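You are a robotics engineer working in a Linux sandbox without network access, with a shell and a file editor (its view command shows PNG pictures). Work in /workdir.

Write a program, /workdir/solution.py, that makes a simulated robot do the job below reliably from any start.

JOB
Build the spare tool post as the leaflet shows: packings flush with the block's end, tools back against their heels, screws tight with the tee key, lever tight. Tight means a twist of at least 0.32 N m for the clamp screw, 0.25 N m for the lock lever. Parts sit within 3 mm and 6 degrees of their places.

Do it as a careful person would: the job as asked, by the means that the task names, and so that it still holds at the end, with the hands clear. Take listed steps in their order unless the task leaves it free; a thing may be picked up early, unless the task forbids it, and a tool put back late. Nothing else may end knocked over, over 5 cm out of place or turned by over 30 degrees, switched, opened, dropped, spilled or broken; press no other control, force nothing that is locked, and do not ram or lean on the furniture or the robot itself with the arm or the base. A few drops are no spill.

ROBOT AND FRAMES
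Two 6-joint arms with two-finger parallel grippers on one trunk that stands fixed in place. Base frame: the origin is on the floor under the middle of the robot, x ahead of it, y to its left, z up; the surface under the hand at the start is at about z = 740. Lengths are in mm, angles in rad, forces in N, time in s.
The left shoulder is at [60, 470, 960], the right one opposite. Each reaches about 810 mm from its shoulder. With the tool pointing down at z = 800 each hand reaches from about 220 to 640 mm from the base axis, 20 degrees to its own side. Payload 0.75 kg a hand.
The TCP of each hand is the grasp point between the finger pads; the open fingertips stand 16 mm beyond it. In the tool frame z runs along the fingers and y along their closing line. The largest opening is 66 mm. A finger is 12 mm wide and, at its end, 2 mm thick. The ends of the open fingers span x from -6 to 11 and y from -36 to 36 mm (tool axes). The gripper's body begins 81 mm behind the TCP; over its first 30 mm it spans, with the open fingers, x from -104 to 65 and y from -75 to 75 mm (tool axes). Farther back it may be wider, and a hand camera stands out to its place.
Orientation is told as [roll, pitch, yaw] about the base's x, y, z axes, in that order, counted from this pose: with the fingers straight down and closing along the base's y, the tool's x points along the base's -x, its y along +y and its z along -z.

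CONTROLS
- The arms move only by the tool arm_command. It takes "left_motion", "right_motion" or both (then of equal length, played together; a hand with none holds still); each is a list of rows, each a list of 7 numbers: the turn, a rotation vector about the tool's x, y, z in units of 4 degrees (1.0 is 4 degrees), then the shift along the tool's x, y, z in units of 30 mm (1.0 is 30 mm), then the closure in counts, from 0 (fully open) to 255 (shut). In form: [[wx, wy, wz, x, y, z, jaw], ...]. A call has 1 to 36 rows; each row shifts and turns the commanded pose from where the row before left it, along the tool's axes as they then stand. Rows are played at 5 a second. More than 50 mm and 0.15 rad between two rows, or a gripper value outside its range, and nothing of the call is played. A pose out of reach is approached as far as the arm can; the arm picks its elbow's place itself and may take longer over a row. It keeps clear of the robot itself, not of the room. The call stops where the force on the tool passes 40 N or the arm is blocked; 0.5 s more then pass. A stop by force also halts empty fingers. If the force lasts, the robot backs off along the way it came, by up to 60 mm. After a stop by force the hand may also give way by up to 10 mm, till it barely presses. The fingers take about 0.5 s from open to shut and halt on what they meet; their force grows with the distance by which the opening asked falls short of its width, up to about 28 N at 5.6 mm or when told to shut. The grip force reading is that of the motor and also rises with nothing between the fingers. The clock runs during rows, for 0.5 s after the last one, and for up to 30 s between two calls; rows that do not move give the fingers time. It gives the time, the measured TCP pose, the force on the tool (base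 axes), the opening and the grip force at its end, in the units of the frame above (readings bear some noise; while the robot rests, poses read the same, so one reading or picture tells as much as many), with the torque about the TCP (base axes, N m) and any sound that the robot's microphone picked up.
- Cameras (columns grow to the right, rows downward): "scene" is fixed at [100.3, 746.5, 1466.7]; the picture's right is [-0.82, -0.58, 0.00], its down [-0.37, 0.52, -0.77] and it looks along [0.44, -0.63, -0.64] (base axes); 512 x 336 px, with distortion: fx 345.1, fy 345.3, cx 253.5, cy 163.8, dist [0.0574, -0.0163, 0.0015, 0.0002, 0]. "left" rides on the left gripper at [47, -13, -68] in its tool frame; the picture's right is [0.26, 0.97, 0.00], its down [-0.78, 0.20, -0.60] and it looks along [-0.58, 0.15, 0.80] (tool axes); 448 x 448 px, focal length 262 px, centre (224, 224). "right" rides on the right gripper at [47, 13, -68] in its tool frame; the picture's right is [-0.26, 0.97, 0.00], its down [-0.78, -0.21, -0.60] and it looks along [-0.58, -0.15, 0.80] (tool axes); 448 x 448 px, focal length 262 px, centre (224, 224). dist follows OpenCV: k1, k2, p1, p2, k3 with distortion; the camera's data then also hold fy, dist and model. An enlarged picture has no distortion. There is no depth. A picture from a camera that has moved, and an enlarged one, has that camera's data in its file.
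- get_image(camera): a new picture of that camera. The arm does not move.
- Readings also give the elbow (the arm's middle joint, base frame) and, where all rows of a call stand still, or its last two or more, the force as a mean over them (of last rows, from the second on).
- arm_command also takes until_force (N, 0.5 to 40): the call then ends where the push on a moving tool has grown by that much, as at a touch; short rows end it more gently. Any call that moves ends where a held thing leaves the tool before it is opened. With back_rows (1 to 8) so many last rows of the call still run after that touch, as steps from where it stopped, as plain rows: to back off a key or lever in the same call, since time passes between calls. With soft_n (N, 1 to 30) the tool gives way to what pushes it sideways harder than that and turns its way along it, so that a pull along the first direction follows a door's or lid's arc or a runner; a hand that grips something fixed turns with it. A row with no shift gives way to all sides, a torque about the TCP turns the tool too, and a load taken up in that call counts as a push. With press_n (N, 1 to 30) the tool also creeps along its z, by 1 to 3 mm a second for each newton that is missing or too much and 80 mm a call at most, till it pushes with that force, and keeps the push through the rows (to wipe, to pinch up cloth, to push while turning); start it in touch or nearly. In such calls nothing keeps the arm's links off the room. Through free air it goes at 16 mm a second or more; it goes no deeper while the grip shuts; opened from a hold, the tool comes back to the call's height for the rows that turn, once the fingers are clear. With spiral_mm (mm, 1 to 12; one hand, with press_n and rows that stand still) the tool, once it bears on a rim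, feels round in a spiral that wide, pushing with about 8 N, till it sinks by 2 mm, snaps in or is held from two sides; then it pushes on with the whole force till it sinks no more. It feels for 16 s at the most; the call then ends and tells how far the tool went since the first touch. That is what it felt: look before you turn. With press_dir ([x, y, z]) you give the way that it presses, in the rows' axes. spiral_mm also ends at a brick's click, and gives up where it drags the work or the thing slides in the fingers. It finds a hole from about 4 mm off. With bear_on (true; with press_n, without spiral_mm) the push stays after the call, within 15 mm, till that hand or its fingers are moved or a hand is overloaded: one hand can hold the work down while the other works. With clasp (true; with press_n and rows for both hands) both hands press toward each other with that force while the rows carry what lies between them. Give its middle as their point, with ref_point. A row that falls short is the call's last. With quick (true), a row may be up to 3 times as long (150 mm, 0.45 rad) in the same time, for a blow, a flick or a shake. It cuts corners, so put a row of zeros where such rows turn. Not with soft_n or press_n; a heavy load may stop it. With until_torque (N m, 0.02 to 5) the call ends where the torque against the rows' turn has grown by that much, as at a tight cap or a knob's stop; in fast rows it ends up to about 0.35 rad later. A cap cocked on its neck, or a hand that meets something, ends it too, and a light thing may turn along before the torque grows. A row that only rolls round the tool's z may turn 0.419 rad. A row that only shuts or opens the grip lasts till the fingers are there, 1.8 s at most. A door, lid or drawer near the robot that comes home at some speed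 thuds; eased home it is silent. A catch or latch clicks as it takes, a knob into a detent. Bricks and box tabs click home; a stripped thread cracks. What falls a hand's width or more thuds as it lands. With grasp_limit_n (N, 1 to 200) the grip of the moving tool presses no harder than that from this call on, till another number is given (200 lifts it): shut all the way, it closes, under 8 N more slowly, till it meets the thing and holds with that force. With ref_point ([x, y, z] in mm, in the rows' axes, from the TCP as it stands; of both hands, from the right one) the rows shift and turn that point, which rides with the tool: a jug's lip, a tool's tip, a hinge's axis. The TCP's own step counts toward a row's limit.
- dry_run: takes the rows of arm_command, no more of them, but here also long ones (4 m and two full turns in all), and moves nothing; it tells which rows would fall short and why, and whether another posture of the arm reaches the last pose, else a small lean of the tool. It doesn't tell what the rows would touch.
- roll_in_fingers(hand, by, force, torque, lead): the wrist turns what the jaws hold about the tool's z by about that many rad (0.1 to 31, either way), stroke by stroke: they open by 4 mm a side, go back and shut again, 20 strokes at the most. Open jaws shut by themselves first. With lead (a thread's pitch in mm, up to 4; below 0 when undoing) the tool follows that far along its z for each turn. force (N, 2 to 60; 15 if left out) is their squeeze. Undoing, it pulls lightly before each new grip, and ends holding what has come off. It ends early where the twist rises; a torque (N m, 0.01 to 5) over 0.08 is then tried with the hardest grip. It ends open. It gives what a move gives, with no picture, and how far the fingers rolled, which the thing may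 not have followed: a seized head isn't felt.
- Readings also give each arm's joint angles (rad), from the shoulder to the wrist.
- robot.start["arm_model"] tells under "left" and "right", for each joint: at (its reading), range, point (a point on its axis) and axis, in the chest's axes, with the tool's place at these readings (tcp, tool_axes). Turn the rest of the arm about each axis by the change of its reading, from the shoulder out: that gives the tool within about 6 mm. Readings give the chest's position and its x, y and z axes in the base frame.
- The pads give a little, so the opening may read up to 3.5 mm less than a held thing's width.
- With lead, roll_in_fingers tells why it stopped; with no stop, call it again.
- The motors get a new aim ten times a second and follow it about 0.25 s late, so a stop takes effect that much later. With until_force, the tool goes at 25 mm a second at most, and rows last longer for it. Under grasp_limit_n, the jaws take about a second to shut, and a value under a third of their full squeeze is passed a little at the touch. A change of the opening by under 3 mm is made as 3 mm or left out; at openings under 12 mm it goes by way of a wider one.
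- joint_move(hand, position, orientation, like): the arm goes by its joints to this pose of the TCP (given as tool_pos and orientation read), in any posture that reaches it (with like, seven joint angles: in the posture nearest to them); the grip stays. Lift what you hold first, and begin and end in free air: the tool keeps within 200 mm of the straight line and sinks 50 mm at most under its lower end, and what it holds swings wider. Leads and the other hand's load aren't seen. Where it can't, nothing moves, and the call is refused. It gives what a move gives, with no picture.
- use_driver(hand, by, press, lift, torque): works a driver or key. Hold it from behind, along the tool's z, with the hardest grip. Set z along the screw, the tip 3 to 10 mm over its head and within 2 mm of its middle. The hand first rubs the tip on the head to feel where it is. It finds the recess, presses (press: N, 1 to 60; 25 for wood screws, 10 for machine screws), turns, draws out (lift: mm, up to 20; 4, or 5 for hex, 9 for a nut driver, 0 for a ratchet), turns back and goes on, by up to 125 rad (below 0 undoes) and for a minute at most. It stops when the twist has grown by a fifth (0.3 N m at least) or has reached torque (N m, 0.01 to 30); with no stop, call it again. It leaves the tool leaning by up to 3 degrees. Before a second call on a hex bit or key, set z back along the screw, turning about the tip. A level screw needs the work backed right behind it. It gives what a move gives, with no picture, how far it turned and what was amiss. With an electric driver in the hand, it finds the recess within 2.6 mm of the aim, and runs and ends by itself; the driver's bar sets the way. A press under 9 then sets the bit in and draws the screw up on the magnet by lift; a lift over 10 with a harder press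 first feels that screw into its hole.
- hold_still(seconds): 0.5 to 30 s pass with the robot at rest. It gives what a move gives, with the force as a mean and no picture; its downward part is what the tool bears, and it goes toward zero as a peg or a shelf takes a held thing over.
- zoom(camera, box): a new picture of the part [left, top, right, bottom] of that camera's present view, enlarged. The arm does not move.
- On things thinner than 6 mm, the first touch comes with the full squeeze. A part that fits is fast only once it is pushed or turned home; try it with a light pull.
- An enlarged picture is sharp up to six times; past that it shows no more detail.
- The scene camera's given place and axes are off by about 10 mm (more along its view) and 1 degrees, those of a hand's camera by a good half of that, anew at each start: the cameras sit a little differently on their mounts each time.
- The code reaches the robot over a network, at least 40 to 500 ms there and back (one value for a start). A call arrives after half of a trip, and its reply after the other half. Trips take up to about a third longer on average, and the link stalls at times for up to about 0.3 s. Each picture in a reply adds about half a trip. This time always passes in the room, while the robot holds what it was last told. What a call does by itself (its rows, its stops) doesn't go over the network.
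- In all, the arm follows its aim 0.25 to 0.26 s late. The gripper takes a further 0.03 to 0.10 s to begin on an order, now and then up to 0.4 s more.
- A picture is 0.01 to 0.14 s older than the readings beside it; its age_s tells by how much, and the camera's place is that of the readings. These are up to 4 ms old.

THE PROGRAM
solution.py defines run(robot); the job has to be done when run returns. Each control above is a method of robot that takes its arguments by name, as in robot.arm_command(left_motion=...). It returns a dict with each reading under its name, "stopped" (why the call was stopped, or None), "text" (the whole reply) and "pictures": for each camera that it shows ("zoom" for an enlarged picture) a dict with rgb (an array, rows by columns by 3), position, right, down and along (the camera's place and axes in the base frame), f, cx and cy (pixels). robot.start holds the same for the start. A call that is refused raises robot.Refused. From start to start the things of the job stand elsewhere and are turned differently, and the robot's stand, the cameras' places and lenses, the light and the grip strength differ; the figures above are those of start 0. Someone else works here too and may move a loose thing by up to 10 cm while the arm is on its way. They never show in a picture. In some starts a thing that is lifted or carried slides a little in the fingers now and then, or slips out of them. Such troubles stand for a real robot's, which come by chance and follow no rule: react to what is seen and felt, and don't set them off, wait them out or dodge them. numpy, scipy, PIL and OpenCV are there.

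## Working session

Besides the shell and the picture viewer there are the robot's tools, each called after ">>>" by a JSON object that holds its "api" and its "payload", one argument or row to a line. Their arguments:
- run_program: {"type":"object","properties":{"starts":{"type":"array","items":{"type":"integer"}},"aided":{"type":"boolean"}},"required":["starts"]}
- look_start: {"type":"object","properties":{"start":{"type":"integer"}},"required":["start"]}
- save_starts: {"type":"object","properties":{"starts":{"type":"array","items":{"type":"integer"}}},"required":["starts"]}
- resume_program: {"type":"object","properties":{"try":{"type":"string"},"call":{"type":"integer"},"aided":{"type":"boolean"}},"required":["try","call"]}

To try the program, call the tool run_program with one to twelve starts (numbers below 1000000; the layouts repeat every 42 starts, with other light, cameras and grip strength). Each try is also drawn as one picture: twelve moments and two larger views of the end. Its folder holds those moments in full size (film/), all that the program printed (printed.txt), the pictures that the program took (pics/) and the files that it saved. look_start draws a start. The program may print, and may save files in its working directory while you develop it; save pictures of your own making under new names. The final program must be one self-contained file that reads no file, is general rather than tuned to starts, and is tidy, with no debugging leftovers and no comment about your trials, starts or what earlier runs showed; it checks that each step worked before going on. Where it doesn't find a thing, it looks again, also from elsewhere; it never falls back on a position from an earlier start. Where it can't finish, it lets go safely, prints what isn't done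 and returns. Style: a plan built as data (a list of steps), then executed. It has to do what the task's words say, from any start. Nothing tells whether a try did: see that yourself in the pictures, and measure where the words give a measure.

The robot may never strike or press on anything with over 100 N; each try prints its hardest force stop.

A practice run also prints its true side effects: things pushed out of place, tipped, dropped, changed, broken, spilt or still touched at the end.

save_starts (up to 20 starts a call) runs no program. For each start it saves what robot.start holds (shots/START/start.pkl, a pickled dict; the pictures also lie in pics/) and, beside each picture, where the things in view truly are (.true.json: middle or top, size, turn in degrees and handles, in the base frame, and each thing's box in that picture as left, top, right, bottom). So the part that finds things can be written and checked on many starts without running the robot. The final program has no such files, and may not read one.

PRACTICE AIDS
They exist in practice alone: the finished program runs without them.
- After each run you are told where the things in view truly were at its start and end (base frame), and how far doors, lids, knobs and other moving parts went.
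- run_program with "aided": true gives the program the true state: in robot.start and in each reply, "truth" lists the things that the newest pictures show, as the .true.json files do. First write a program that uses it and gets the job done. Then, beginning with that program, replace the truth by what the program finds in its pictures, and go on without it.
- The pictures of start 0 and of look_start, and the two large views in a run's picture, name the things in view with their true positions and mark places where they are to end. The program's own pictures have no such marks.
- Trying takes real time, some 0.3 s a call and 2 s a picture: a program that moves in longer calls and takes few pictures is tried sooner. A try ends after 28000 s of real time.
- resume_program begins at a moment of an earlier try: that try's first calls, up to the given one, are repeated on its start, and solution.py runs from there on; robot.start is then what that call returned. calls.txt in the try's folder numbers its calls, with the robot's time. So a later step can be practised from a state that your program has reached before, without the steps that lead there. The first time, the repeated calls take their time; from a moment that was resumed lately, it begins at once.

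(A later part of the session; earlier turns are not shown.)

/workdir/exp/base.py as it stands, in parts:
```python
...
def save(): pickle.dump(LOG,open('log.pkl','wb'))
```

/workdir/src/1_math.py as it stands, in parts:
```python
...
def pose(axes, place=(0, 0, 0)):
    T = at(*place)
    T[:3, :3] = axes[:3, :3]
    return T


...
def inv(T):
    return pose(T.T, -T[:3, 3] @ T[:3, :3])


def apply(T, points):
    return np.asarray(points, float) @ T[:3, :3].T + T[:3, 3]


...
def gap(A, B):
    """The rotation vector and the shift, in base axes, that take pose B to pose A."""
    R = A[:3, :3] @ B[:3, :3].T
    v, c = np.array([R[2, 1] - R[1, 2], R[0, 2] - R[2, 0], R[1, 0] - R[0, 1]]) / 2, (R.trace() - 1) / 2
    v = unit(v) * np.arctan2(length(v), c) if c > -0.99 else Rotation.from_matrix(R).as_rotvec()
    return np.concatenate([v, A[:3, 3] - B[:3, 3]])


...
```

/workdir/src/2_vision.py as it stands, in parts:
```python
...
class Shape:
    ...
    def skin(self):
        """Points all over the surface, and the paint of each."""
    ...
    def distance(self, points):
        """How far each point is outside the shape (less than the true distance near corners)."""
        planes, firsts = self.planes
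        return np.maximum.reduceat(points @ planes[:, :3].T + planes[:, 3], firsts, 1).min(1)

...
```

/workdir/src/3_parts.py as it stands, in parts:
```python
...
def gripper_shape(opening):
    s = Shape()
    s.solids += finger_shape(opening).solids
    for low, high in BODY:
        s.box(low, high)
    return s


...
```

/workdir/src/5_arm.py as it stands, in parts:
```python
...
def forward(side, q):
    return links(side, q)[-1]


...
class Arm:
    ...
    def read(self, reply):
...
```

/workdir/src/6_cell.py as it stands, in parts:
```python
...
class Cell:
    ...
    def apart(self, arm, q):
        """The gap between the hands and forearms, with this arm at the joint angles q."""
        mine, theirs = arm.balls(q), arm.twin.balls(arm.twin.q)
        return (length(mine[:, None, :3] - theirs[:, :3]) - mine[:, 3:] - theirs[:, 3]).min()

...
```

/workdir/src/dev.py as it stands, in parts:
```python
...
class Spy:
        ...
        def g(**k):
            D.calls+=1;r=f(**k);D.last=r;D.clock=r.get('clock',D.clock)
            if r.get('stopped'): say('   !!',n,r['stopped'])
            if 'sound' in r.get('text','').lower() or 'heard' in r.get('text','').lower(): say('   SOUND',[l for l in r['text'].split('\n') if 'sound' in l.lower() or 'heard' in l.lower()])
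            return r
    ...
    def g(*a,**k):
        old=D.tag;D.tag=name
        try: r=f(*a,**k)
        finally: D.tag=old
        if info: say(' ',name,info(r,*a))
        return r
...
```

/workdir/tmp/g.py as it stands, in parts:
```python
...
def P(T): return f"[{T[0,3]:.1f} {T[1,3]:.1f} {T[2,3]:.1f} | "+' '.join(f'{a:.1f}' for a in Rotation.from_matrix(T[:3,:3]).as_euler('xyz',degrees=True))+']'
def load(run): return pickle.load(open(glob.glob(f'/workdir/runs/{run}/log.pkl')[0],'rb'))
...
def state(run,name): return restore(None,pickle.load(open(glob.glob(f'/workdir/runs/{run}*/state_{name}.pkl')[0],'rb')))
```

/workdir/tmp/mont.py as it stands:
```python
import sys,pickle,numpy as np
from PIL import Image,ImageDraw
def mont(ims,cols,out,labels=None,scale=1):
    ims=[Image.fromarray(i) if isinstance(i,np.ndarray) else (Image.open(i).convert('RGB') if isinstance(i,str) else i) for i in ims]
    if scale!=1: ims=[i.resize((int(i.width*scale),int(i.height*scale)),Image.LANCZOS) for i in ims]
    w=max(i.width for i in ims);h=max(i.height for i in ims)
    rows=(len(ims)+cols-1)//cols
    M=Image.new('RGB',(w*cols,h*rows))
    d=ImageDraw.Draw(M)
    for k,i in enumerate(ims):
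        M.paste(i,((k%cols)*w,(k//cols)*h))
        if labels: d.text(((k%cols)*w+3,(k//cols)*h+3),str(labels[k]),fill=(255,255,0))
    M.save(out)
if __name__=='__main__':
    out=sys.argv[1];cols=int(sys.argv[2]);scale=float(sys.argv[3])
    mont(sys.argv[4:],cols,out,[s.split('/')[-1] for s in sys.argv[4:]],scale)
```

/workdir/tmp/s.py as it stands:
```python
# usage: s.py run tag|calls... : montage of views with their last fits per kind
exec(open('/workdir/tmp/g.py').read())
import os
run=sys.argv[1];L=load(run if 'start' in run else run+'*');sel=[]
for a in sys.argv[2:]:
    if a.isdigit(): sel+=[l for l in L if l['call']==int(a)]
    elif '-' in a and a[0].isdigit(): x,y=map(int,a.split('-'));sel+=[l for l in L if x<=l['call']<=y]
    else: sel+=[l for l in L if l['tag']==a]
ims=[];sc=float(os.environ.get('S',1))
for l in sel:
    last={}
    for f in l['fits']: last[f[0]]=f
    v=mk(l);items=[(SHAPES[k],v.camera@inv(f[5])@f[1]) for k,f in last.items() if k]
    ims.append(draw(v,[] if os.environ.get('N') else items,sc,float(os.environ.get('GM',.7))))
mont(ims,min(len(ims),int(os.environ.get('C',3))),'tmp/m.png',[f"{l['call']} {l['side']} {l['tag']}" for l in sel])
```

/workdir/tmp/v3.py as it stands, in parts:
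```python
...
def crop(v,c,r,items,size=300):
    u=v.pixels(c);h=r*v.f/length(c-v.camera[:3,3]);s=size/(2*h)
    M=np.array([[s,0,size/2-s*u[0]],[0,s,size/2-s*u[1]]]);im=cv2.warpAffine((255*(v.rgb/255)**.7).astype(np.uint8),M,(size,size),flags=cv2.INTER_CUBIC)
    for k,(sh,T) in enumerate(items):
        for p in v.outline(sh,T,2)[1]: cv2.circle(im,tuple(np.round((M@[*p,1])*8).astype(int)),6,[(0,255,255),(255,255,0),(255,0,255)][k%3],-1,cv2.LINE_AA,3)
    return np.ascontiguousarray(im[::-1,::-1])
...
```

View /workdir/tmp/m.png

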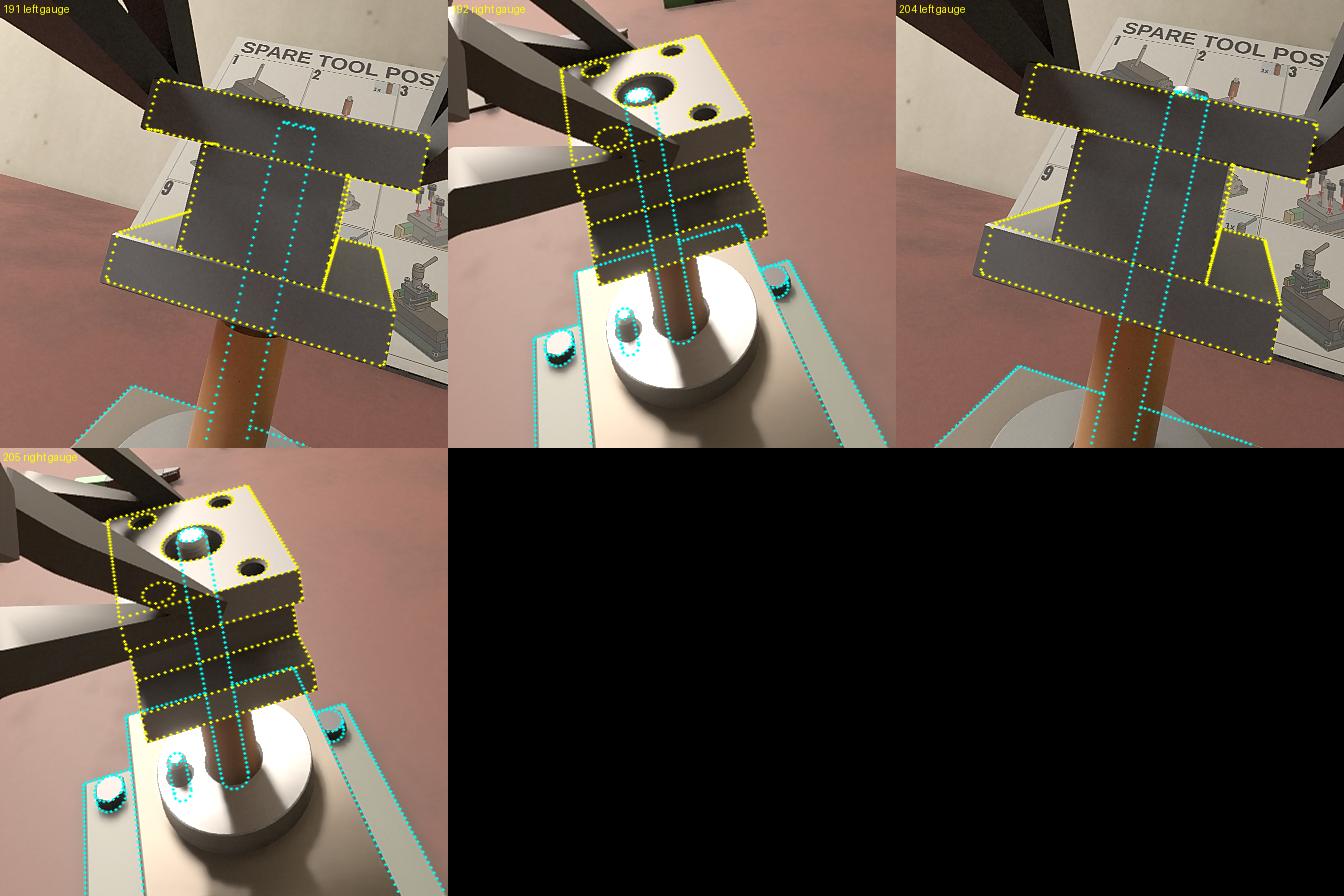

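```bash
cd /workdir && cat > tmp/mv.py <<'EOF'
exec(open('/workdir/tmp/g.py').read())
M=pickle.load(open(glob.glob(f'/workdir/runs/{sys.argv[1]}/moves.pkl' if 'start' in sys.argv[1] else f'/workdir/runs/{sys.argv[1]}*/moves.pkl')[0],'rb'))
a,b=map(int,sys.argv[2:4]);I=lambda v:' '.join(f'{x*1000:.0f}' for x in v);F=lambda v,n=1:' '.join(f'{x:.{n}f}' for x in v)
for m in M:
    if a<=m['call']<=b:
        s=m['side'];g=gap(forward(s,m['path'][-1]),forward(s,m['q']))
        print(m['call'],s[0],m['tag'],len(m['path']),'q',F(m['q'],2),'| short',I(m['path'][-1]-m['q']),'| mm',F(g[3:]),'| lead',I(m['lead']),'| F',F(m['W'][3:],0),'T',F(m['W'][:3]))
EOF
python tmp/mv.py 058_start0 172 199
```

```text
172 l take 5 q 0.70 0.66 2.03 -2.14 0.72 2.75 | short 0 3 1 -0 5 -1 | mm -0.2 1.0 -1.1 | lead -1 -10 12 -9 -2 8 | F 1 -1 -0 T -0.1 0.3 -0.1
173 l take 1 q 0.70 0.66 2.03 -2.14 0.71 2.74 | short 0 -0 -0 1 6 -2 | mm 0.6 0.6 1.0 | lead -1 -9 12 -9 -1 8 | F -0 -1 -2 T 0.0 -0.2 0.0
174 l take 1 q 0.69 0.68 2.01 -2.15 0.71 2.74 | short 3 4 1 -0 7 0 | mm -0.7 0.0 -1.3 | lead -1 -9 12 -9 1 8 | F 1 -0 -2 T 0.0 0.1 -0.0
175 l take 1 q 0.69 0.68 2.01 -2.14 0.70 2.73 | short -0 -0 0 -8 3 6 | mm 0.6 -0.5 0.8 | lead -1 -8 12 -9 3 8 | F 0 1 -0 T -0.0 0.2 -0.1
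177 l take 6 q 0.69 0.54 2.04 -2.03 0.65 2.59 | short -0 4 -4 4 -6 -8 | mm 0.2 -0.7 -1.7 | lead -1 -8 12 -11 3 10 | F 0 1 -6 T -0.1 0.3 -0.1
178 r  14 q 0.14 -0.18 1.91 0.06 1.39 0.01 | short -3 5 -8 -2 10 0 | mm 0.5 -1.2 0.9 | lead -0 -7 15 1 -10 -3 | F 3 0 1 T 0.0 0.1 0.0
179 l  13 q 0.94 0.77 1.09 -1.10 0.87 1.55 | short 0 -4 6 -4 -7 2 | mm -0.4 -0.6 0.7 | lead -1 -8 12 -11 3 10 | F 1 -2 -7 T -0.0 0.1 0.1
180 r gauge 16 q 0.37 0.71 1.00 1.01 1.17 -1.46 | short -1 7 -8 8 6 -6 | mm 0.3 0.9 0.0 | lead -1 -5 12 0 -7 -3 | F 0 1 -0 T -0.1 -0.1 -0.1
183 l  1 q 0.94 0.77 1.10 -1.10 0.86 1.56 | short 3 -5 1 3 -5 -3 | mm -1.4 -2.1 2.7 | lead -0 -9 14 -12 2 10 | F 0 0 -7 T -0.0 0.2 0.1
184 l  1 q 0.94 0.77 1.10 -1.08 0.85 1.54 | short 1 -5 1 -5 -1 6 | mm -0.1 -0.5 3.8 | lead 0 -10 14 -11 0 9 | F -3 4 -9 T -0.1 -0.1 -0.1
185 l  1 q 0.94 0.77 1.10 -1.08 0.85 1.55 | short 0 -5 3 2 1 -5 | mm -0.5 0.4 1.9 | lead 0 -12 14 -12 0 11 | F 7 -11 -8 T 0.1 0.2 0.2
186 l  1 q 0.94 0.77 1.10 -1.10 0.86 1.56 | short 0 0 -0 6 -1 -4 | mm -0.6 -0.3 -1.1 | lead 0 -13 14 -12 1 10 | F 1 -0 -7 T -0.1 0.1 -0.0
187 l  1 q 0.94 0.77 1.10 -1.10 0.87 1.56 | short 0 0 1 1 -3 -2 | mm -0.3 -0.5 -0.7 | lead 0 -13 14 -10 0 9 | F 4 -6 -7 T 0.0 0.2 0.1
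188 l  5 q 0.94 0.78 1.12 -1.12 0.85 1.59 | short -0 -2 3 2 -2 3 | mm -0.4 0.3 -0.5 | lead 0 -13 14 -10 -1 8 | F 1 -0 -8 T 0.0 0.0 0.0
189 l  7 q 0.94 0.84 1.14 -1.18 0.82 1.69 | short -0 -0 2 1 -3 4 | mm -0.3 -0.2 -0.9 | lead 0 -13 14 -10 -1 8 | F -4 6 -7 T -0.1 0.0 -0.1
190 r gauge 3 q 0.46 0.84 0.70 0.69 1.29 -1.18 | short -1 7 0 5 -2 -1 | mm 0.6 0.1 -3.7 | lead -1 -4 10 2 -6 -4 | F -7 -4 -2 T -0.0 -0.1 -0.1
193 l  1 q 0.94 0.84 1.15 -1.20 0.81 1.71 | short -2 0 4 4 -1 0 | mm -0.0 1.5 -2.1 | lead 0 -13 14 -10 -1 8 | F 4 -7 -8 T 0.1 0.1 0.1
194 l  1 q 0.94 0.85 1.15 -1.19 0.83 1.70 | short 1 -5 6 -8 -8 10 | mm -0.3 -1.3 1.8 | lead -0 -13 15 -9 -1 8 | F -4 5 -7 T 0.0 0.0 0.0
195 l  1 q 0.94 0.85 1.14 -1.19 0.82 1.71 | short -0 -3 1 -1 3 -5 | mm 0.2 0.7 1.4 | lead -0 -14 15 -11 -3 11 | F 5 -6 -8 T 0.0 0.1 0.2
196 l  1 q 0.94 0.85 1.14 -1.19 0.82 1.71 | short 0 -1 0 3 -1 -3 | mm -0.2 -0.1 0.1 | lead -0 -15 15 -11 -2 10 | F -2 1 -7 T 0.1 0.1 0.1
197 l  4 q 0.94 0.85 1.15 -1.22 0.81 1.73 | short -2 8 6 3 -8 7 | mm -0.6 1.1 -7.7 | lead -0 -15 15 -11 -2 9 | F 1 -1 -4 T 0.2 0.1 0.1
198 l  1 q 0.94 0.85 1.16 -1.20 0.81 1.72 | short -2 -14 -3 10 3 -12 | mm 1.1 0.1 9.1 | lead -0 -15 15 -11 -2 9 | F 3 -2 -12 T -0.1 -0.2 0.1
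199 l  1 q 0.94 0.85 1.16 -1.20 0.81 1.72 | short -1 -12 1 0 3 -0 | mm 0.6 0.3 7.5 | lead -1 -18 14 -8 -1 6 | F 2 -3 -11 T -0.1 0.0 -0.2
```

```bash
cd /workdir && cat > tmp/q.py <<'EOF'
exec(open('/workdir/tmp/g.py').read())
c=state('058_start0','4');M=pickle.load(open('runs/058_start0/moves.pkl','rb'))
l,r=c.arms
for m in M:
    a=l if m['side']=='left' else r;a.q=m['q']
    if m['call'] in(180,188,189,190,197,203,235,236):
        d=gripper_shape(56).distance(apply(inv(l.pose)@r.pose,gripper_shape(66).skin[0])).min()
        print(m['call'],m['side'],round(c.apart(l,l.q)),round(d),P(l.pose),P(r.pose),(r.pose@r.lens)[:3,3].round())
EOF
python tmp/q.py; python tmp/mv.py 058_start0 237 247; python -c "
from PIL import Image
a=[Image.open('/workdir/runs/058_start0/film/'+f) for f in ('10_476s.png','11_584s.png')];print(a[0].size)
w,h=a[0].size;b=Image.new('RGB',(1200,600))
for k,i in enumerate(a): b.paste(i.crop((int(w*.42),int(h*.05),int(w*.42)+int(h*.6),int(h*.65))).resize((600,600),Image.LANCZOS).point(lambda v:255*(v/255)**.6),(600*k,0))
b.save('/workdir/tmp/m.png')"
```

```text
180 right 59 47 [545.3 32.5 948.3 | 179.8 59.9 -179.5] [557.2 -103.9 990.3 | -180.0 54.6 -89.9] [ 541. -183.  997.]
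188 left 61 46 [544.8 31.8 930.9 | 179.9 59.6 -179.9] [557.2 -103.9 990.3 | -180.0 54.6 -89.9] [ 541. -183.  997.]
189 left 70 47 [544.8 32.2 893.4 | 179.9 59.6 -179.9] [557.2 -103.9 990.3 | -180.0 54.6 -89.9] [ 541. -183.  997.]
190 right 48 27 [544.8 32.2 893.4 | 179.9 59.6 -179.9] [557.5 -81.4 973.2 | -179.5 39.9 -89.3] [ 541. -157. 1000.]
197 left 50 26 [544.2 31.3 886.3 | -179.4 60.3 -179.3] [557.5 -81.4 973.2 | -179.5 39.9 -89.3] [ 541. -157. 1000.]
203 left 51 27 [543.1 32.8 889.7 | 180.0 59.8 -179.5] [557.5 -81.4 973.2 | -179.5 39.9 -89.3] [ 541. -157. 1000.]
235 left 48 29 [546.2 31.6 895.7 | -177.6 60.4 -178.0] [557.5 -81.4 973.2 | -179.5 39.9 -89.3] [ 541. -157. 1000.]
236 left 49 28 [544.2 32.6 893.0 | -179.1 59.3 -179.5] [557.5 -81.4 973.2 | -179.5 39.9 -89.3] [ 541. -157. 1000.]
237 l  10 q 0.94 0.83 1.15 -1.16 0.81 1.67 | short 6 -69 -54 60 59 -119 | mm 1.4 -2.4 57.0 | lead -1 -46 14 -6 -1 5 | F 1 -2 -3 T -0.0 0.1 -0.0
238 l  10 q 0.94 0.83 1.16 -1.15 0.81 1.66 | short 5 -68 -62 53 61 -112 | mm 3.2 -3.4 60.7 | lead -1 -46 14 -6 -1 5 | F 1 -1 -2 T 0.0 -0.1 0.0
239 l  11 q 0.94 0.83 1.17 -1.17 0.81 1.68 | short 2 -64 -72 66 62 -126 | mm 4.9 -3.1 60.6 | lead -1 -46 14 -6 -1 5 | F -2 1 -3 T -0.1 -0.1 -0.1
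241 r inspect 33 q 1.02 0.58 1.05 -0.54 1.00 1.05 | short 1 67 -5 -8 3 7 | mm 1.7 1.7 -38.6 | lead -1 -2 11 3 -6 -5 | F 1 2 -0 T 0.0 -0.0 0.0
242 l inspect 11 q 0.94 0.83 1.17 -1.17 0.80 1.68 | short 2 -64 -75 73 64 -129 | mm 4.8 -3.0 60.5 | lead -1 -46 14 -6 -1 5 | F 8 -12 -5 T 0.1 -0.2 0.2
244 r inspect 24 q 0.10 -0.22 1.91 0.11 1.40 -0.04 | short 41 45 -7 -51 3 51 | mm 3.1 2.9 -12.2 | lead -1 -2 11 3 -6 -5 | F 3 0 1 T 0.1 -0.2 0.0
245 l inspect 41 q 0.93 0.81 1.25 -1.26 0.73 1.82 | short -1704 -200 731 2367 489 -4380 | mm -116.9 552.3 -62.0 | lead -1 -46 14 -6 -1 5 | F -4 6 -1 T -0.1 0.1 -0.1
245 l inspect 94 q 0.93 0.81 1.25 -1.26 0.73 1.82 | short -1704 -200 731 2367 489 -4380 | mm -116.9 552.3 -62.0 | lead -1 -46 14 -6 -1 5 | F -4 6 -1 T -0.1 0.1 -0.1
245 l inspect 94 q 0.93 0.81 1.25 -1.26 0.73 1.82 | short -1704 -200 731 2367 489 -4380 | mm -116.9 552.3 -62.0 | lead -1 -46 14 -6 -1 5 | F -4 6 -1 T -0.1 0.1 -0.1
246 r inspect 18 q 0.99 0.58 1.06 -0.55 1.03 1.04 | short 29 66 -7 8 -18 17 | mm -12.1 18.3 -36.6 | lead -1 1 11 3 -6 -5 | F -2 -14 2 T -0.0 -0.0 0.2
246 l inspect 94 q 0.93 0.81 1.25 -1.25 0.72 1.89 | short -1699 -203 734 2362 494 -4448 | mm -118.9 551.3 -60.8 | lead -1 -46 14 -6 -1 5 | F -2 10 -3 T -2.3 0.5 -1.6
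246 l inspect 94 q 0.93 0.81 1.25 -1.25 0.72 1.89 | short -1699 -203 734 2362 494 -4448 | mm -118.9 551.3 -60.8 | lead -1 -46 14 -6 -1 5 | F -2 10 -3 T -2.3 0.5 -1.6
246 l inspect 94 q 0.93 0.81 1.25 -1.25 0.72 1.89 | short -1699 -203 734 2362 494 -4448 | mm -118.9 551.3 -60.8 | lead -1 -46 14 -6 -1 5 | F -2 10 -3 T -2.3 0.5 -1.6
247 r inspect 2 q 0.99 0.58 1.06 -0.55 1.03 1.05 | short 31 66 -8 2 -17 9 | mm -12.0 18.4 -36.4 | lead -1 1 11 3 -6 -5 | F -2 -14 2 T 0.2 0.1 0.2
247 l inspect 94 q 0.93 0.81 1.25 -1.25 0.72 1.89 | short -1699 -204 736 2360 494 -4447 | mm -119.0 551.4 -60.7 | lead -1 -46 14 -6 -1 5 | F -2 9 -2 T -2.2 0.6 -1.6
247 l inspect 94 q 0.93 0.81 1.25 -1.25 0.72 1.89 | short -1699 -204 736 2360 494 -4447 | mm -119.0 551.4 -60.7 | lead -1 -46 14 -6 -1 5 | F -2 9 -2 T -2.2 0.6 -1.6
247 l inspect 94 q 0.93 0.81 1.25 -1.25 0.72 1.89 | short -1699 -204 736 2360 494 -4447 | mm -119.0 551.4 -60.7 | lead -1 -46 14 -6 -1 5 | F -2 9 -2 T -2.2 0.6 -1.6
(640, 400)
```

View /workdir/tmp/m.png

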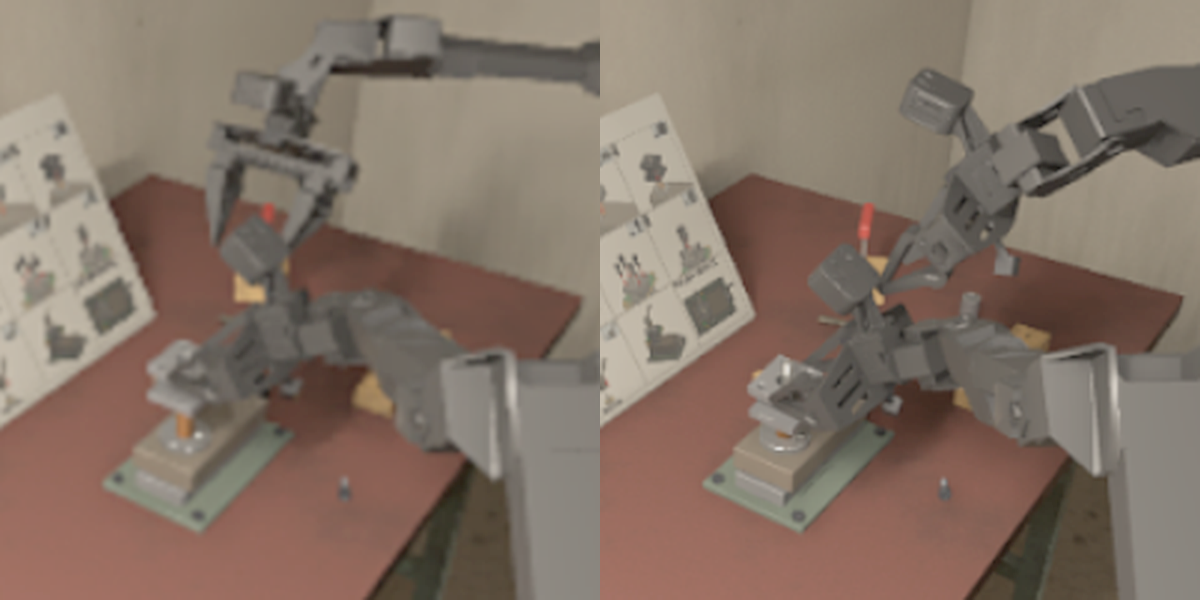

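```bash
cd /workdir && W=150 ./L 058_start1 190 | grep -v 'inspect .* True' | tail -32; W=150 ./L 058_start11 397 | grep -v 'inspect .* True\| over \[\| in (\|started\|take screw' | head -64
```

```text
/workdir/runs/058_start1
 197 419s take packing left skew 0 moved (rot [0.35 0.04 -0.12] mm [-0.5 0.2 0.39]) opening 11.4 of 12 tilt 30 score 0.76
 202 436s beside packing [2.84 -0.56 -0.05] [-1.03 -10.19 -3.72]
 206 440s beside packing [-0.12 -0.36 -0.36] [-0.12 0.14 -0.61]
 209 443s inside (rot [1.18 -0.35 0.09] mm [0.18 -1. -0.39])
 219 468s off packing 0 [-0.42 0.21 0.07] [0.79 -0.13 0.21] (90.0, 0, [[-12.0, 21.0]])
 219 468s ##### put packing 2 in
 232 495s take packing left skew 0 moved (rot [1.02 0.43 0.22] mm [0.2 0.94 0.03]) opening 11.0 of 12 tilt 2 score 0.85
 238 507s set_down [348.8 95.7 740.0 | 0.0 0.0 -90.0]
 257 552s take packing right skew 0 moved (rot [0.17 0.87 0.25] mm [-0.42 2.42 0.13]) opening 11.0 of 12 tilt 36 score 0.81
 261 566s beside packing [-0.18 0.74 0.7] [1.4 11.69 0.95]
 267 574s inside (rot [-0.22 -0.53 -0.04] mm [-0.4 -0.87 -1.11])
 277 593s off packing 1 [-0.24 -0.24 0.42] [20.84 0.32 0.47] (90.0, 0, [[-12.0, 21.0], [-8.0, -21.0]])
 291 622s off packing 1 [-0.86 0.09 0.22] [-0.06 -0.18 0.34] (90.0, 0, [[-12.0, 21.0], [14.0, -21.0]])
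 291 622s ##### put tool 1 in
 304 647s take tool left skew 0 moved (rot [-0.73 -1.22 0.14] mm [1.76 1.99 0.4]) opening 11.4 of 12 tilt 38 score 0.85
 310 662s beside tool [0.58 -0.63 0.17] [-1.08 -11.46 -4.98]
 317 670s beside tool [-0.65 -0.27 0.23] [0.86 1.89 -0.63]
 326 684s inside (rot [0.09 1.08 2.41] mm [-2.23 0.54 -0.88])
 337 702s off tool 0 [-0.49 -0.17 -1.42] [1.74 -0.51 0.25] (89.0, 0, [[-12.4, 20.8], [13.4, -20.8], [5.6, 21.1]])
   TB set_right,shift,best Trouble: no hand can get at the tool
 345 725s off tool 0 [-2.05 -0.04 -1.25] [1.6 -0.33 0.35] (89.0, 0, [[-12.4, 20.8], [13.4, -20.8], [5.6, 21.1]])
   TB set_right,shift,best Trouble: no hand can get at the tool
 353 746s off tool 0 [-2.46 -0.09 -1.23] [1.68 -0.36 0.42] (89.0, 0, [[-12.4, 20.8], [13.4, -20.8], [5.6, 21.1]])
   TB set_right,shift,best Trouble: no hand can get at the tool
 361 768s off tool 0 [-2.58 -0.09 -1.23] [1.62 -0.39 0.4] (89.0, 0, [[-12.4, 20.8], [13.4, -20.8], [5.6, 21.1]])
   TB set_right,shift,best Trouble: no hand can get at the tool
 365 780s real 851 cpu 94
/workdir/runs/058_start11
 397 828s inside (rot [1.42 0.66 1.22] mm [-0.88 10.79 -5.57])
 401 832s beside tool [1.32 -0.63 -0.18] [-0.07 -4.03 -0.1]
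 405 837s inside (rot [0.14 -1.87 -2.62] mm [-0.86 -4. 3.01])
 409 841s beside tool [-0.65 -1.63 -2.39] [0.61 -5.09 2.86]
 414 846s beside tool [-0.46 -0.66 -0.22] [-0.29 -0.23 -0.02]
 420 857s !! arm_command stopped in row 9 (left hand): the force on the tool passed its limit at 40 N
   TB follow,send Stop: the left arm was stopped: stopped in row 9 (left hand): the force on the tool passed its limit at 40 N (
 449 921s take tool left skew 0 moved (rot [-0.3 -0.21 -0.05] mm [-0.43 -0.38 -0.11]) opening 11.2 of 12 tilt 23 score 0.82
 453 932s beside tool [0.51 2.34 -0.12] [-6.16 -8.73 -16.75]
 461 942s beside tool [0.55 -0.02 0.13] [-1.23 -1.61 0.01]
 469 954s inside (rot [0.12 -0.3 -0.16] mm [0.62 1.12 0.35])
 480 971s off tool 0 [-0.7 -0.25 -0.19] [-1.4 0.77 0.4] (93.0, 0, [[-13.9, 20.8], [13.9, -21.8], [3.1, 21.9]])
 480 971s ##### put tool 2 in
 501 1008s take tool left skew 0 moved (rot [-0.81 -0.26 -0.17] mm [-0.41 -0.97 -0.93]) opening 11.4 of 12 tilt 22 score 0.82
 507 1029s beside tool [0.58 2.13 -0.3] [-12.44 12.09 -15.89]
 515 1039s beside tool [1.36 0.67 -0.18] [-3.08 -2.37 0.7]
 522 1048s beside tool [-0.25 0.29 0.36] [-0.23 1.39 -2.79]
 529 1056s beside tool [0.18 -0.18 -0.98] [-1.43 -3.13 1.46]
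 537 1067s inside (rot [-0.98 5.1 -2.77] mm [1.03 -12.81 7.49])
 545 1077s beside tool [1.28 -1.21 0.04] [-1.11 2.82 -0.38]
 552 1086s beside tool [0.58 -0.23 -0.21] [-0.15 -0.29 -0.15]
 555 1089s inside (rot [-0.55 14.4 -2.23] mm [-2.02 -12.14 3.31])
   TB put_in_slot,slide_in Trouble: the tool does not go into its slot
 587 1160s take tool left skew 0 moved (rot [0.09 -1.19 -0.1] mm [1.02 3.97 0.08]) opening 11.2 of 12 tilt 30 score 0.85
 591 1172s beside tool [0.73 0.79 -1.35] [1.74 4.76 -11.8]
 599 1182s beside tool [0.49 0.78 -0.13] [0.39 -2.21 1.16]
 608 1196s inside (rot [1.03 0.04 -0.54] mm [1.36 1.68 1.93])
 620 1222s off tool 1 [0.06 -0.71 0.99] [11.22 -0.49 0.12] (88.0, 0, [[-13.8, 21.5], [12.8, -21.6], [3.2, 22.1], [-11.3, -21.4]])
 634 1248s off tool 1 [-1.15 -0.09 0.83] [-1.63 0.34 0.27] (88.0, 0, [[-13.8, 21.5], [16.8, -21.4], [3.2, 22.1], [-0.2, -22.0]])
 634 1248s ##### run screw 1 down
 656 1303s set_down [417.6 -511.9 743.8 | 0.0 -83.0 -90.0]
 703 1383s ran 7.32 ([397.0, 51.0, 852.0], 170.0, 0) (88.0, 0, [[-13.8, 21.5], [16.8, -21.4], [3.2, 22.1], [0.8, -22.0]])
 703 1383s strokes left 20 140 [0.87 0.49 1.54 0.07 0.76 -0.34]
 747 1501s ran 2.38 ([397.0, 51.0, 847.0], -179.0, 0) (87.0, 0, [[-13.1, 21.3], [17.1, -21.1], [3.8, 22.2], [1.1, -21.0]])
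 747 1501s strokes left 20 140 [0.87 0.5 1.55 0.07 0.75 -0.34]
 764 1543s ran 0.69 ([397.0, 51.0, 845.0], 60.0, 0) (87.0, 0, [[-13.1, 21.3], [17.1, -21.1], [3.8, 22.2], [1.1, -21.0]])
 764 1543s strokes left 20 140 [0.87 0.5 1.55 0.07 0.74 -0.34]
 780 1584s ran -0.27 ([398.0, 51.0, 844.0], -128.0, 0) (86.0, 0, [[-13.5, 21.1], [17.5, -20.8], [3.5, 22.3], [0.5, -21.0]])
 780 1584s ##### run screw 2 down
 822 1668s ran 7.21 ([396.0, 9.0, 852.0], -91.0, 0) (88.0, 0, [[-12.8, 21.6], [16.8, -21.4], [4.3, 21.2], [0.8, -22.0]])
 822 1668s strokes right 20 140 [0.96 0.64 1.28 0.03 0.86 -2.7]
 865 1788s ran 2.14 ([395.0, 9.0, 847.0], -134.0, 0) (87.0, 0, [[-13.1, 21.3], [17.1, -21.1], [3.9, 21.2], [1.2, -22.0]])
 865 1788s strokes right 20 140 [0.95 0.66 1.27 0.03 0.86 0.43]
 886 1844s ran 0.07 ([396.0, 9.0, 845.0], 106.0, 0) (88.0, 0, [[-12.8, 21.6], [16.8, -21.4], [3.3, 21.1], [0.8, -22.0]])
 886 1844s strokes right 20 140 [0.91 0.68 1.24 0.2 0.9 -0.04]
 897 1870s ran -0.42 ([396.0, 9.0, 844.0], -44.0, 0) (88.0, 0, [[-12.8, 21.6], [16.8, -21.4], [4.3, 21.2], [0.8, -22.0]])
 897 1870s ##### run screw 3 down
 921 1930s set_down [212.7 1.0 743.8 | -54.7 -77.8 -124.7]
 964 2021s ran 6.94 ([426.0, 49.0, 852.0], 25.0, 0) (86.0, 0, [[-13.6, 22.1], [16.5, -20.9], [3.5, 21.3], [0.5, -22.0]])
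 964 2021s strokes left 20 140 [0.71 0.69 1.19 0.42 1.14 0.29]
1007 2137s ran 1.97 ([426.0, 49.0, 847.0], 6.0, 0) (86.0, 0, [[-13.6, 22.1], [16.5, -20.9], [3.5, 21.3], [0.5, -22.0]])
1007 2137s strokes left 25 140 [0.68 0.67 1.26 0.52 1.08 1.42]
1032 2203s ran -0.09 ([424.0, 51.0, 844.0], 103.0, 0) (89.0, 0, [[-13.4, 21.8], [16.4, -20.7], [3.6, 22.1], [0.4, -21.0]])
1032 2203s ##### run screw 4 down
1072 2278s ran 7.19 ([425.0, 9.0, 852.0], -94.0, 0) (91.0, 0, [[-12.6, 22.2], [16.6, -21.3], [4.4, 21.9], [0.6, -21.0]])
1072 2278s strokes right 20 140 [0.83 0.78 1.02 0.3 1.09 -2.88]
1113 2393s ran 1.97 ([424.0, 9.0, 847.0], -126.0, 0) (90.0, 0, [[-13.0, 22.0], [17.0, -21.0], [4.0, 22.0], [1.0, -21.0]])
1113 2393s strokes right 25 140 [0.81 0.76 1.11 0.4 0.99 -0.53]
1145 2482s ran -0.23 ([426.0, 11.0, 844.0], -29.0, 0) (94.0, 0, [[-12.5, 21.9], [16.6, -21.2], [4.5, 21.7], [0.5, -21.1]])
1145 2482s ##### check packing 1
1149 2490s off packing 0 [-0.21 -0.47 0.88] [-0.2 -0.99 1.45] (94.0, 0, [[-12.5, 21.9], [16.6, -21.2], [4.5, 21.7], [0.5, -21.1]])
1149 2490s ##### check packing 2
1152 2494s off packing 1 [-0.17 0.15 2.04] [-1.96 1.04 2.] (94.0, 0, [[-12.5, 21.9], [16.6, -21.2], [4.5, 21.7], [0.5, -21.1]])
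```

```bash
cd /workdir && W=140 ./L 058_start2 230 | grep -v 'inspect .* True' | head -50; python tmp/mv.py 058_start11 392 420 | cut -c1-150
```

```text
/workdir/runs/058_start2
 232 524s off packing 0 [-0.38 0.19 0.37] [1.98 0.26 0.2] (-91.0, 0, [[-10.4, 21.8]])
 250 563s off packing 0 [-0.44 0.45 -0.44] [0.42 0.24 -0.01] (-91.0, 0, [[-12.4, 21.8]])
 250 563s ##### put packing 2 in
 263 591s !! arm_command stopped in row 4 (left hand): the force on the tool passed its limit at 46 N
   TB follow,send Stop: the left arm was stopped: stopped in row 4 (left hand): the force on the tool passed its limit at 46 N (
 283 640s take packing left skew 0 moved (rot [-0.7 0.81 0.39] mm [0.92 4.76 1.11]) opening 10.9 of 12 tilt 23 score 0.50
 288 656s beside packing [-1.81 2.07 0.06] [1.02 8.69 -2.27]
 296 668s beside packing [-3.78 1.11 0.79] [0.69 -0.3 -1.74]
 300 672s beside packing [1.16 9.95 0.18] [3.19 0.44 -4.57]
 306 681s beside packing [-0.8 -0.22 -0.22] [1.16 0.12 6.85]
 310 686s beside packing [3.07 0.06 0.43] [1.37 -0.47 -0.09]
 317 697s beside packing [1.12 0.31 0.87] [0.94 0.9 0.39]
 325 710s inside (rot [-0.13 -0.47 1.09] mm [-2.4 -10.52 1.57])
   TB put_in_slot,slide_in Trouble: the packing does not go into its slot
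 357 787s take packing left skew 0 moved (rot [-0.04 0.04 0.08] mm [-0.4 -0.58 0.05]) opening 10.9 of 12 tilt 14 score 0.97
 361 800s beside packing [-1.52 0.05 -1.02] [1.05 9.23 9.41]
 369 812s beside packing [-0.4 0.18 1.47] [0.79 -0.78 0.57]
 376 822s beside packing [0.5 -0.01 -0.16] [0.82 0.12 -0.07]
 383 832s inside (rot [-0.2 -0.01 -0.18] mm [-0.54 0.62 -0.32])
 394 862s off packing 1 [-0.07 -0.38 0.58] [19.81 -0.68 0.33] (-91.0, 0, [[-12.4, 21.8], [-6.6, -20.1]])
 409 897s off packing 1 [0.31 0.24 0.68] [-0.15 -0.19 0.15] (-90.0, 0, [[-12.0, 22.0], [13.0, -20.0]])
 409 897s ##### put tool 1 in
 429 940s take tool left skew 0 moved (rot [0.8 0.73 0.05] mm [-0.65 0.56 -1.41]) opening 11.1 of 12 tilt 8 score 0.89
 430 945s !! arm_command stopped in row 18 (left hand): the held thing left the tool
   TB follow,send Slip: the left arm was stopped: stopped in row 18 (left hand): the held thing left the tool; the commanded pos
   TB follow,check_hold Slip: the tool is not in the fingers
 438 963s inspect tool False [510.6 353.2 738.6 | -0.6 -0.2 -134.3] (rot [0. 0. 0.] mm [0. 0. 0.])
 480 1063s take tool left skew 0 moved (rot [0.06 0.02 0.25] mm [-0.59 -0.24 -0.03]) opening 11.1 of 12 tilt 8 score 0.89
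 484 1073s beside tool [2.33 0.12 -0.25] [-3.1 -12.08 -2.7]
 492 1084s beside tool [-0.56 0.56 -0.48] [-3.37 -4.7 -2.04]
 500 1096s beside tool [-0.28 0.43 -0.62] [-3.33 -4.55 -1.81]
 507 1109s !! arm_command stopped in row 5 (left hand): the force on the tool passed its limit at 40 N
   TB follow,send Stop: the left arm was stopped: stopped in row 5 (left hand): the force on the tool passed its limit at 40 N (
 537 1182s take tool left skew 0 moved (rot [-0.02 0.24 0.19] mm [-1.35 -0.13 0.42]) opening 11.1 of 12 tilt 23 score 0.84
 542 1197s beside tool [-0.71 -0.08 4.4] [-1.74 -8.92 -2.02]
 550 1209s beside tool [-0.16 -0.5 0.04] [-0.41 0.52 0.35]
 558 1221s inside (rot [-0.56 0.67 -0.06] mm [-3.34 -0.53 -2.59])
 566 1233s beside tool [-1.08 2.1 0.75] [-0.56 -0.98 -1.28]
 573 1243s beside tool [0.24 0.42 0.23] [0.27 0.62 -0.5]
 577 1249s inside (rot [-0.37 1.87 0.95] mm [-2.94 0.9 -3.48])
 583 1257s beside tool [-0.28 2.26 1.28] [-0.11 -2.56 -1.3]
 588 1264s beside tool [-0.23 -1.14 -0.22] [0.51 -0.23 0.37]
 596 1276s inside (rot [0.12 0.96 0.9] mm [-2.16 0.57 -3.13])
 604 1291s off tool 0 [-0.35 -0.36 -0.67] [-1.75 -0.72 -4.49] (-86.0, 0, [[12.6, -20.9], [4.5, 20.7]])
   TB set_right,shift,best Trouble: no hand can get at the tool
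 612 1313s off tool 0 [-1.15 -0.26 -0.79] [-2.04 -0.81 -4.67] (-86.0, 0, [[12.6, -20.9], [4.5, 20.7]])
   TB set_right,shift,best Trouble: no hand can get at the tool
 616 1326s real 1378 cpu 125
392 l  1 q 1.04 0.57 1.54 -0.43 0.92 1.43 | short -0 0 0 -0 -3 1 | mm 0.1 -0.4 -0.2 | lead 0 -3 9 1 1 -1 | F -2 5 -0 T 0.0 0.1 0.0
395 l  6 q 1.04 0.62 1.48 -0.41 0.97 1.42 | short 6 -5 -6 -4 -24 7 | mm 0.7 -8.7 4.7 | lead 0 -3 9 1 -0 -1 | F -2 5 5 T 0.5 0.1 0.2
398 l  2 q 1.03 0.56 1.56 -0.43 0.90 1.42 | short 2 2 -10 5 5 -2 | mm -0.2 -2.5 1.4 | lead 0 -3 9 1 -0 -1 | F -3 4 -3 T -0.2 -0.0 -0.1
399 l  1 q 1.03 0.56 1.55 -0.42 0.91 1.41 | short -0 -0 4 -3 -7 1 | mm 0.2 0.1 -1.0 | lead 1 -3 6 2 1 -1 | F 0 1 -1 T 0.1 0.1 0.1
402 l  1 q 1.04 0.58 1.53 -0.44 0.93 1.42 | short 1 0 -2 -1 2 2 | mm -0.2 -0.4 0.5 | lead 1 -3 7 1 -1 -1 | F 1 -1 -1 T 0.2 0.2 0.1
403 l  6 q 1.05 0.63 1.44 -0.42 0.98 1.40 | short 1 0 3 -8 -2 8 | mm 0.4 0.5 -0.5 | lead 1 -3 7 1 0 -1 | F -4 5 -2 T -0.1 0.0 -0.0
406 l  3 q 1.02 0.59 1.51 -0.39 0.96 1.41 | short -0 -1 -2 0 5 -1 | mm 0.1 0.5 0.9 | lead 1 -3 7 1 0 -1 | F 2 -3 -1 T 0.0 0.1 0.0
407 l  1 q 1.02 0.59 1.51 -0.39 0.96 1.41 | short 0 0 0 -2 0 1 | mm 0.3 0.2 0.0 | lead 1 -3 6 1 1 -1 | F -2 2 -1 T -0.2 -0.1 -0.1
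410 l  1 q 1.03 0.58 1.53 -0.41 0.93 1.40 | short 1 -1 -4 1 5 2 | mm -0.2 -0.6 1.3 | lead 1 -3 6 0 1 -1 | F 0 -0 -2 T -0.0 -0.0 -0.1
411 l  1 q 1.03 0.58 1.53 -0.42 0.93 1.40 | short 0 -1 1 1 -3 0 | mm -0.0 -0.6 0.5 | lead 2 -3 5 1 3 -0 | F -1 4 -3 T -0.1 0.0 -0.0
412 l  1 q 1.03 0.58 1.52 -0.42 0.94 1.40 | short -0 -0 2 1 -4 1 | mm -0.1 -0.2 -0.4 | lead 2 -3 5 1 3 -0 | F -2 4 -1 T -0.0 0.1 -0.1
415 l  1 q 1.03 0.58 1.52 -0.42 0.94 1.40 | short -0 1 1 1 -1 0 | mm -0.4 0.2 -0.7 | lead 2 -3 5 1 2 0 | F -0 0 -1 T -0.0 0.0 0.0
416 l  1 q 1.03 0.58 1.52 -0.42 0.94 1.40 | short -0 0 0 3 2 -1 | mm -0.5 0.3 -0.4 | lead 2 -3 5 2 1 0 | F -1 -0 -2 T -0.0 0.1 -0.0
417 l  1 q 1.03 0.58 1.52 -0.42 0.93 1.41 | short 0 -0 3 -0 -2 -1 | mm -0.5 0.5 -0.9 | lead 2 -3 5 2 2 -0 | F -0 1 -2 T 0.0 0.0 0.0
418 l  1 q 1.03 0.58 1.52 -0.42 0.93 1.40 | short -0 1 2 0 -1 1 | mm -0.2 0.3 -0.8 | lead 2 -3 6 2 1 -0 | F 0 -0 -2 T 0.1 0.1 0.0
419 l  1 q 1.03 0.58 1.53 -0.42 0.93 1.41 | short 0 -0 -2 -1 3 -2 | mm 0.2 0.1 0.5 | lead 2 -3 7 2 1 -0 | F -0 2 -3 T -0.2 0.0 -0.1
420 l  6 q 1.04 0.61 1.48 -0.41 0.99 1.42 | short 12 10 -16 -7 -39 -3 | mm 0.7 -14.5 0.5 | lead 2 -3 6 2 2 -1 | F 1 -1 0 T 0.1 0.1 0.1
```

```bash
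cd /workdir && python tmp/mv.py 058_start11 501 508 | cut -c1-150; python tmp/mv.py 058_start11 528 536 | cut -c1-150; S=.9 C=4 python tmp/s.py 058_start11 505-507 528-529 536-537 554-555
```

```text
501 l take 6 q -0.25 0.45 1.92 0.19 1.14 0.26 | short -0 -1 6 4 1 3 | mm -1.8 -1.0 -0.1 | lead -4 -2 12 -28 -6 24 | F -0 -1 -1 T 0.1 -0.0 -0.0
502 r  14 q 0.16 -0.17 1.89 0.03 1.41 0.10 | short -1 3 0 -2 -4 -1 | mm 1.1 -0.6 -1.0 | lead -1 5 -2 1 1 -7 | F 3 1 1 T -0.1 0.0 0.0
504 l  42 q 1.12 0.80 1.09 -0.38 1.13 -1.75 | short -1 24 -17 35 13 -24 | mm -5.2 -0.8 -11.0 | lead -4 -2 12 -28 -6 24 | F -1 2 -2 T -0.0 0.1 -0.0
505 r gauge 17 q 0.55 -0.05 2.39 1.71 0.48 -1.99 | short -1 2 8 25 7 -27 | mm -1.5 -0.2 -1.4 | lead -2 6 -2 1 -0 -7 | F -1 -0 -1 T -0.1 -0.0 -0.1
508 l  3 q 1.12 0.74 1.20 -0.39 1.07 -1.72 | short -1 29 -19 35 17 -27 | mm -5.0 -0.4 -12.6 | lead -4 1 12 -28 -6 24 | F -4 7 -1 T 0.1 0.1 0.1
530 l  1 q 1.13 0.77 1.18 -0.38 1.09 -1.74 | short 1 1 -2 3 -2 1 | mm -0.6 -1.1 -0.3 | lead -4 16 -2 3 11 1 | F 2 -6 -2 T -0.1 0.0 -0.0
531 l  1 q 1.13 0.77 1.18 -0.37 1.09 -1.75 | short -0 1 -4 -0 4 2 | mm 0.3 -0.1 0.7 | lead -4 16 -2 3 10 1 | F 4 -10 -2 T 0.1 0.1 0.1
532 l  1 q 1.13 0.77 1.18 -0.38 1.09 -1.74 | short 1 -0 4 5 -2 -4 | mm -1.7 -0.1 -1.2 | lead -4 16 -2 3 11 2 | F 3 -7 -2 T 0.1 0.0 0.1
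533 l  1 q 1.13 0.77 1.18 -0.36 1.10 -1.75 | short 1 1 0 -6 -5 5 | mm 0.6 -1.0 -0.3 | lead -4 16 -2 5 11 1 | F 1 -7 -3 T 0.2 0.2 0.1
534 l  1 q 1.13 0.77 1.17 -0.37 1.10 -1.75 | short 2 -0 3 1 -4 1 | mm -1.2 -0.7 -0.8 | lead -4 16 -2 3 9 2 | F -3 6 -4 T -0.2 0.1 -0.1
535 l  6 q 1.12 0.71 1.27 -0.39 1.04 -1.74 | short -5 14 7 9 14 3 | mm -1.5 6.9 -10.1 | lead -4 16 -2 3 8 3 | F 3 -8 -1 T -0.1 -0.1 -0.2
```

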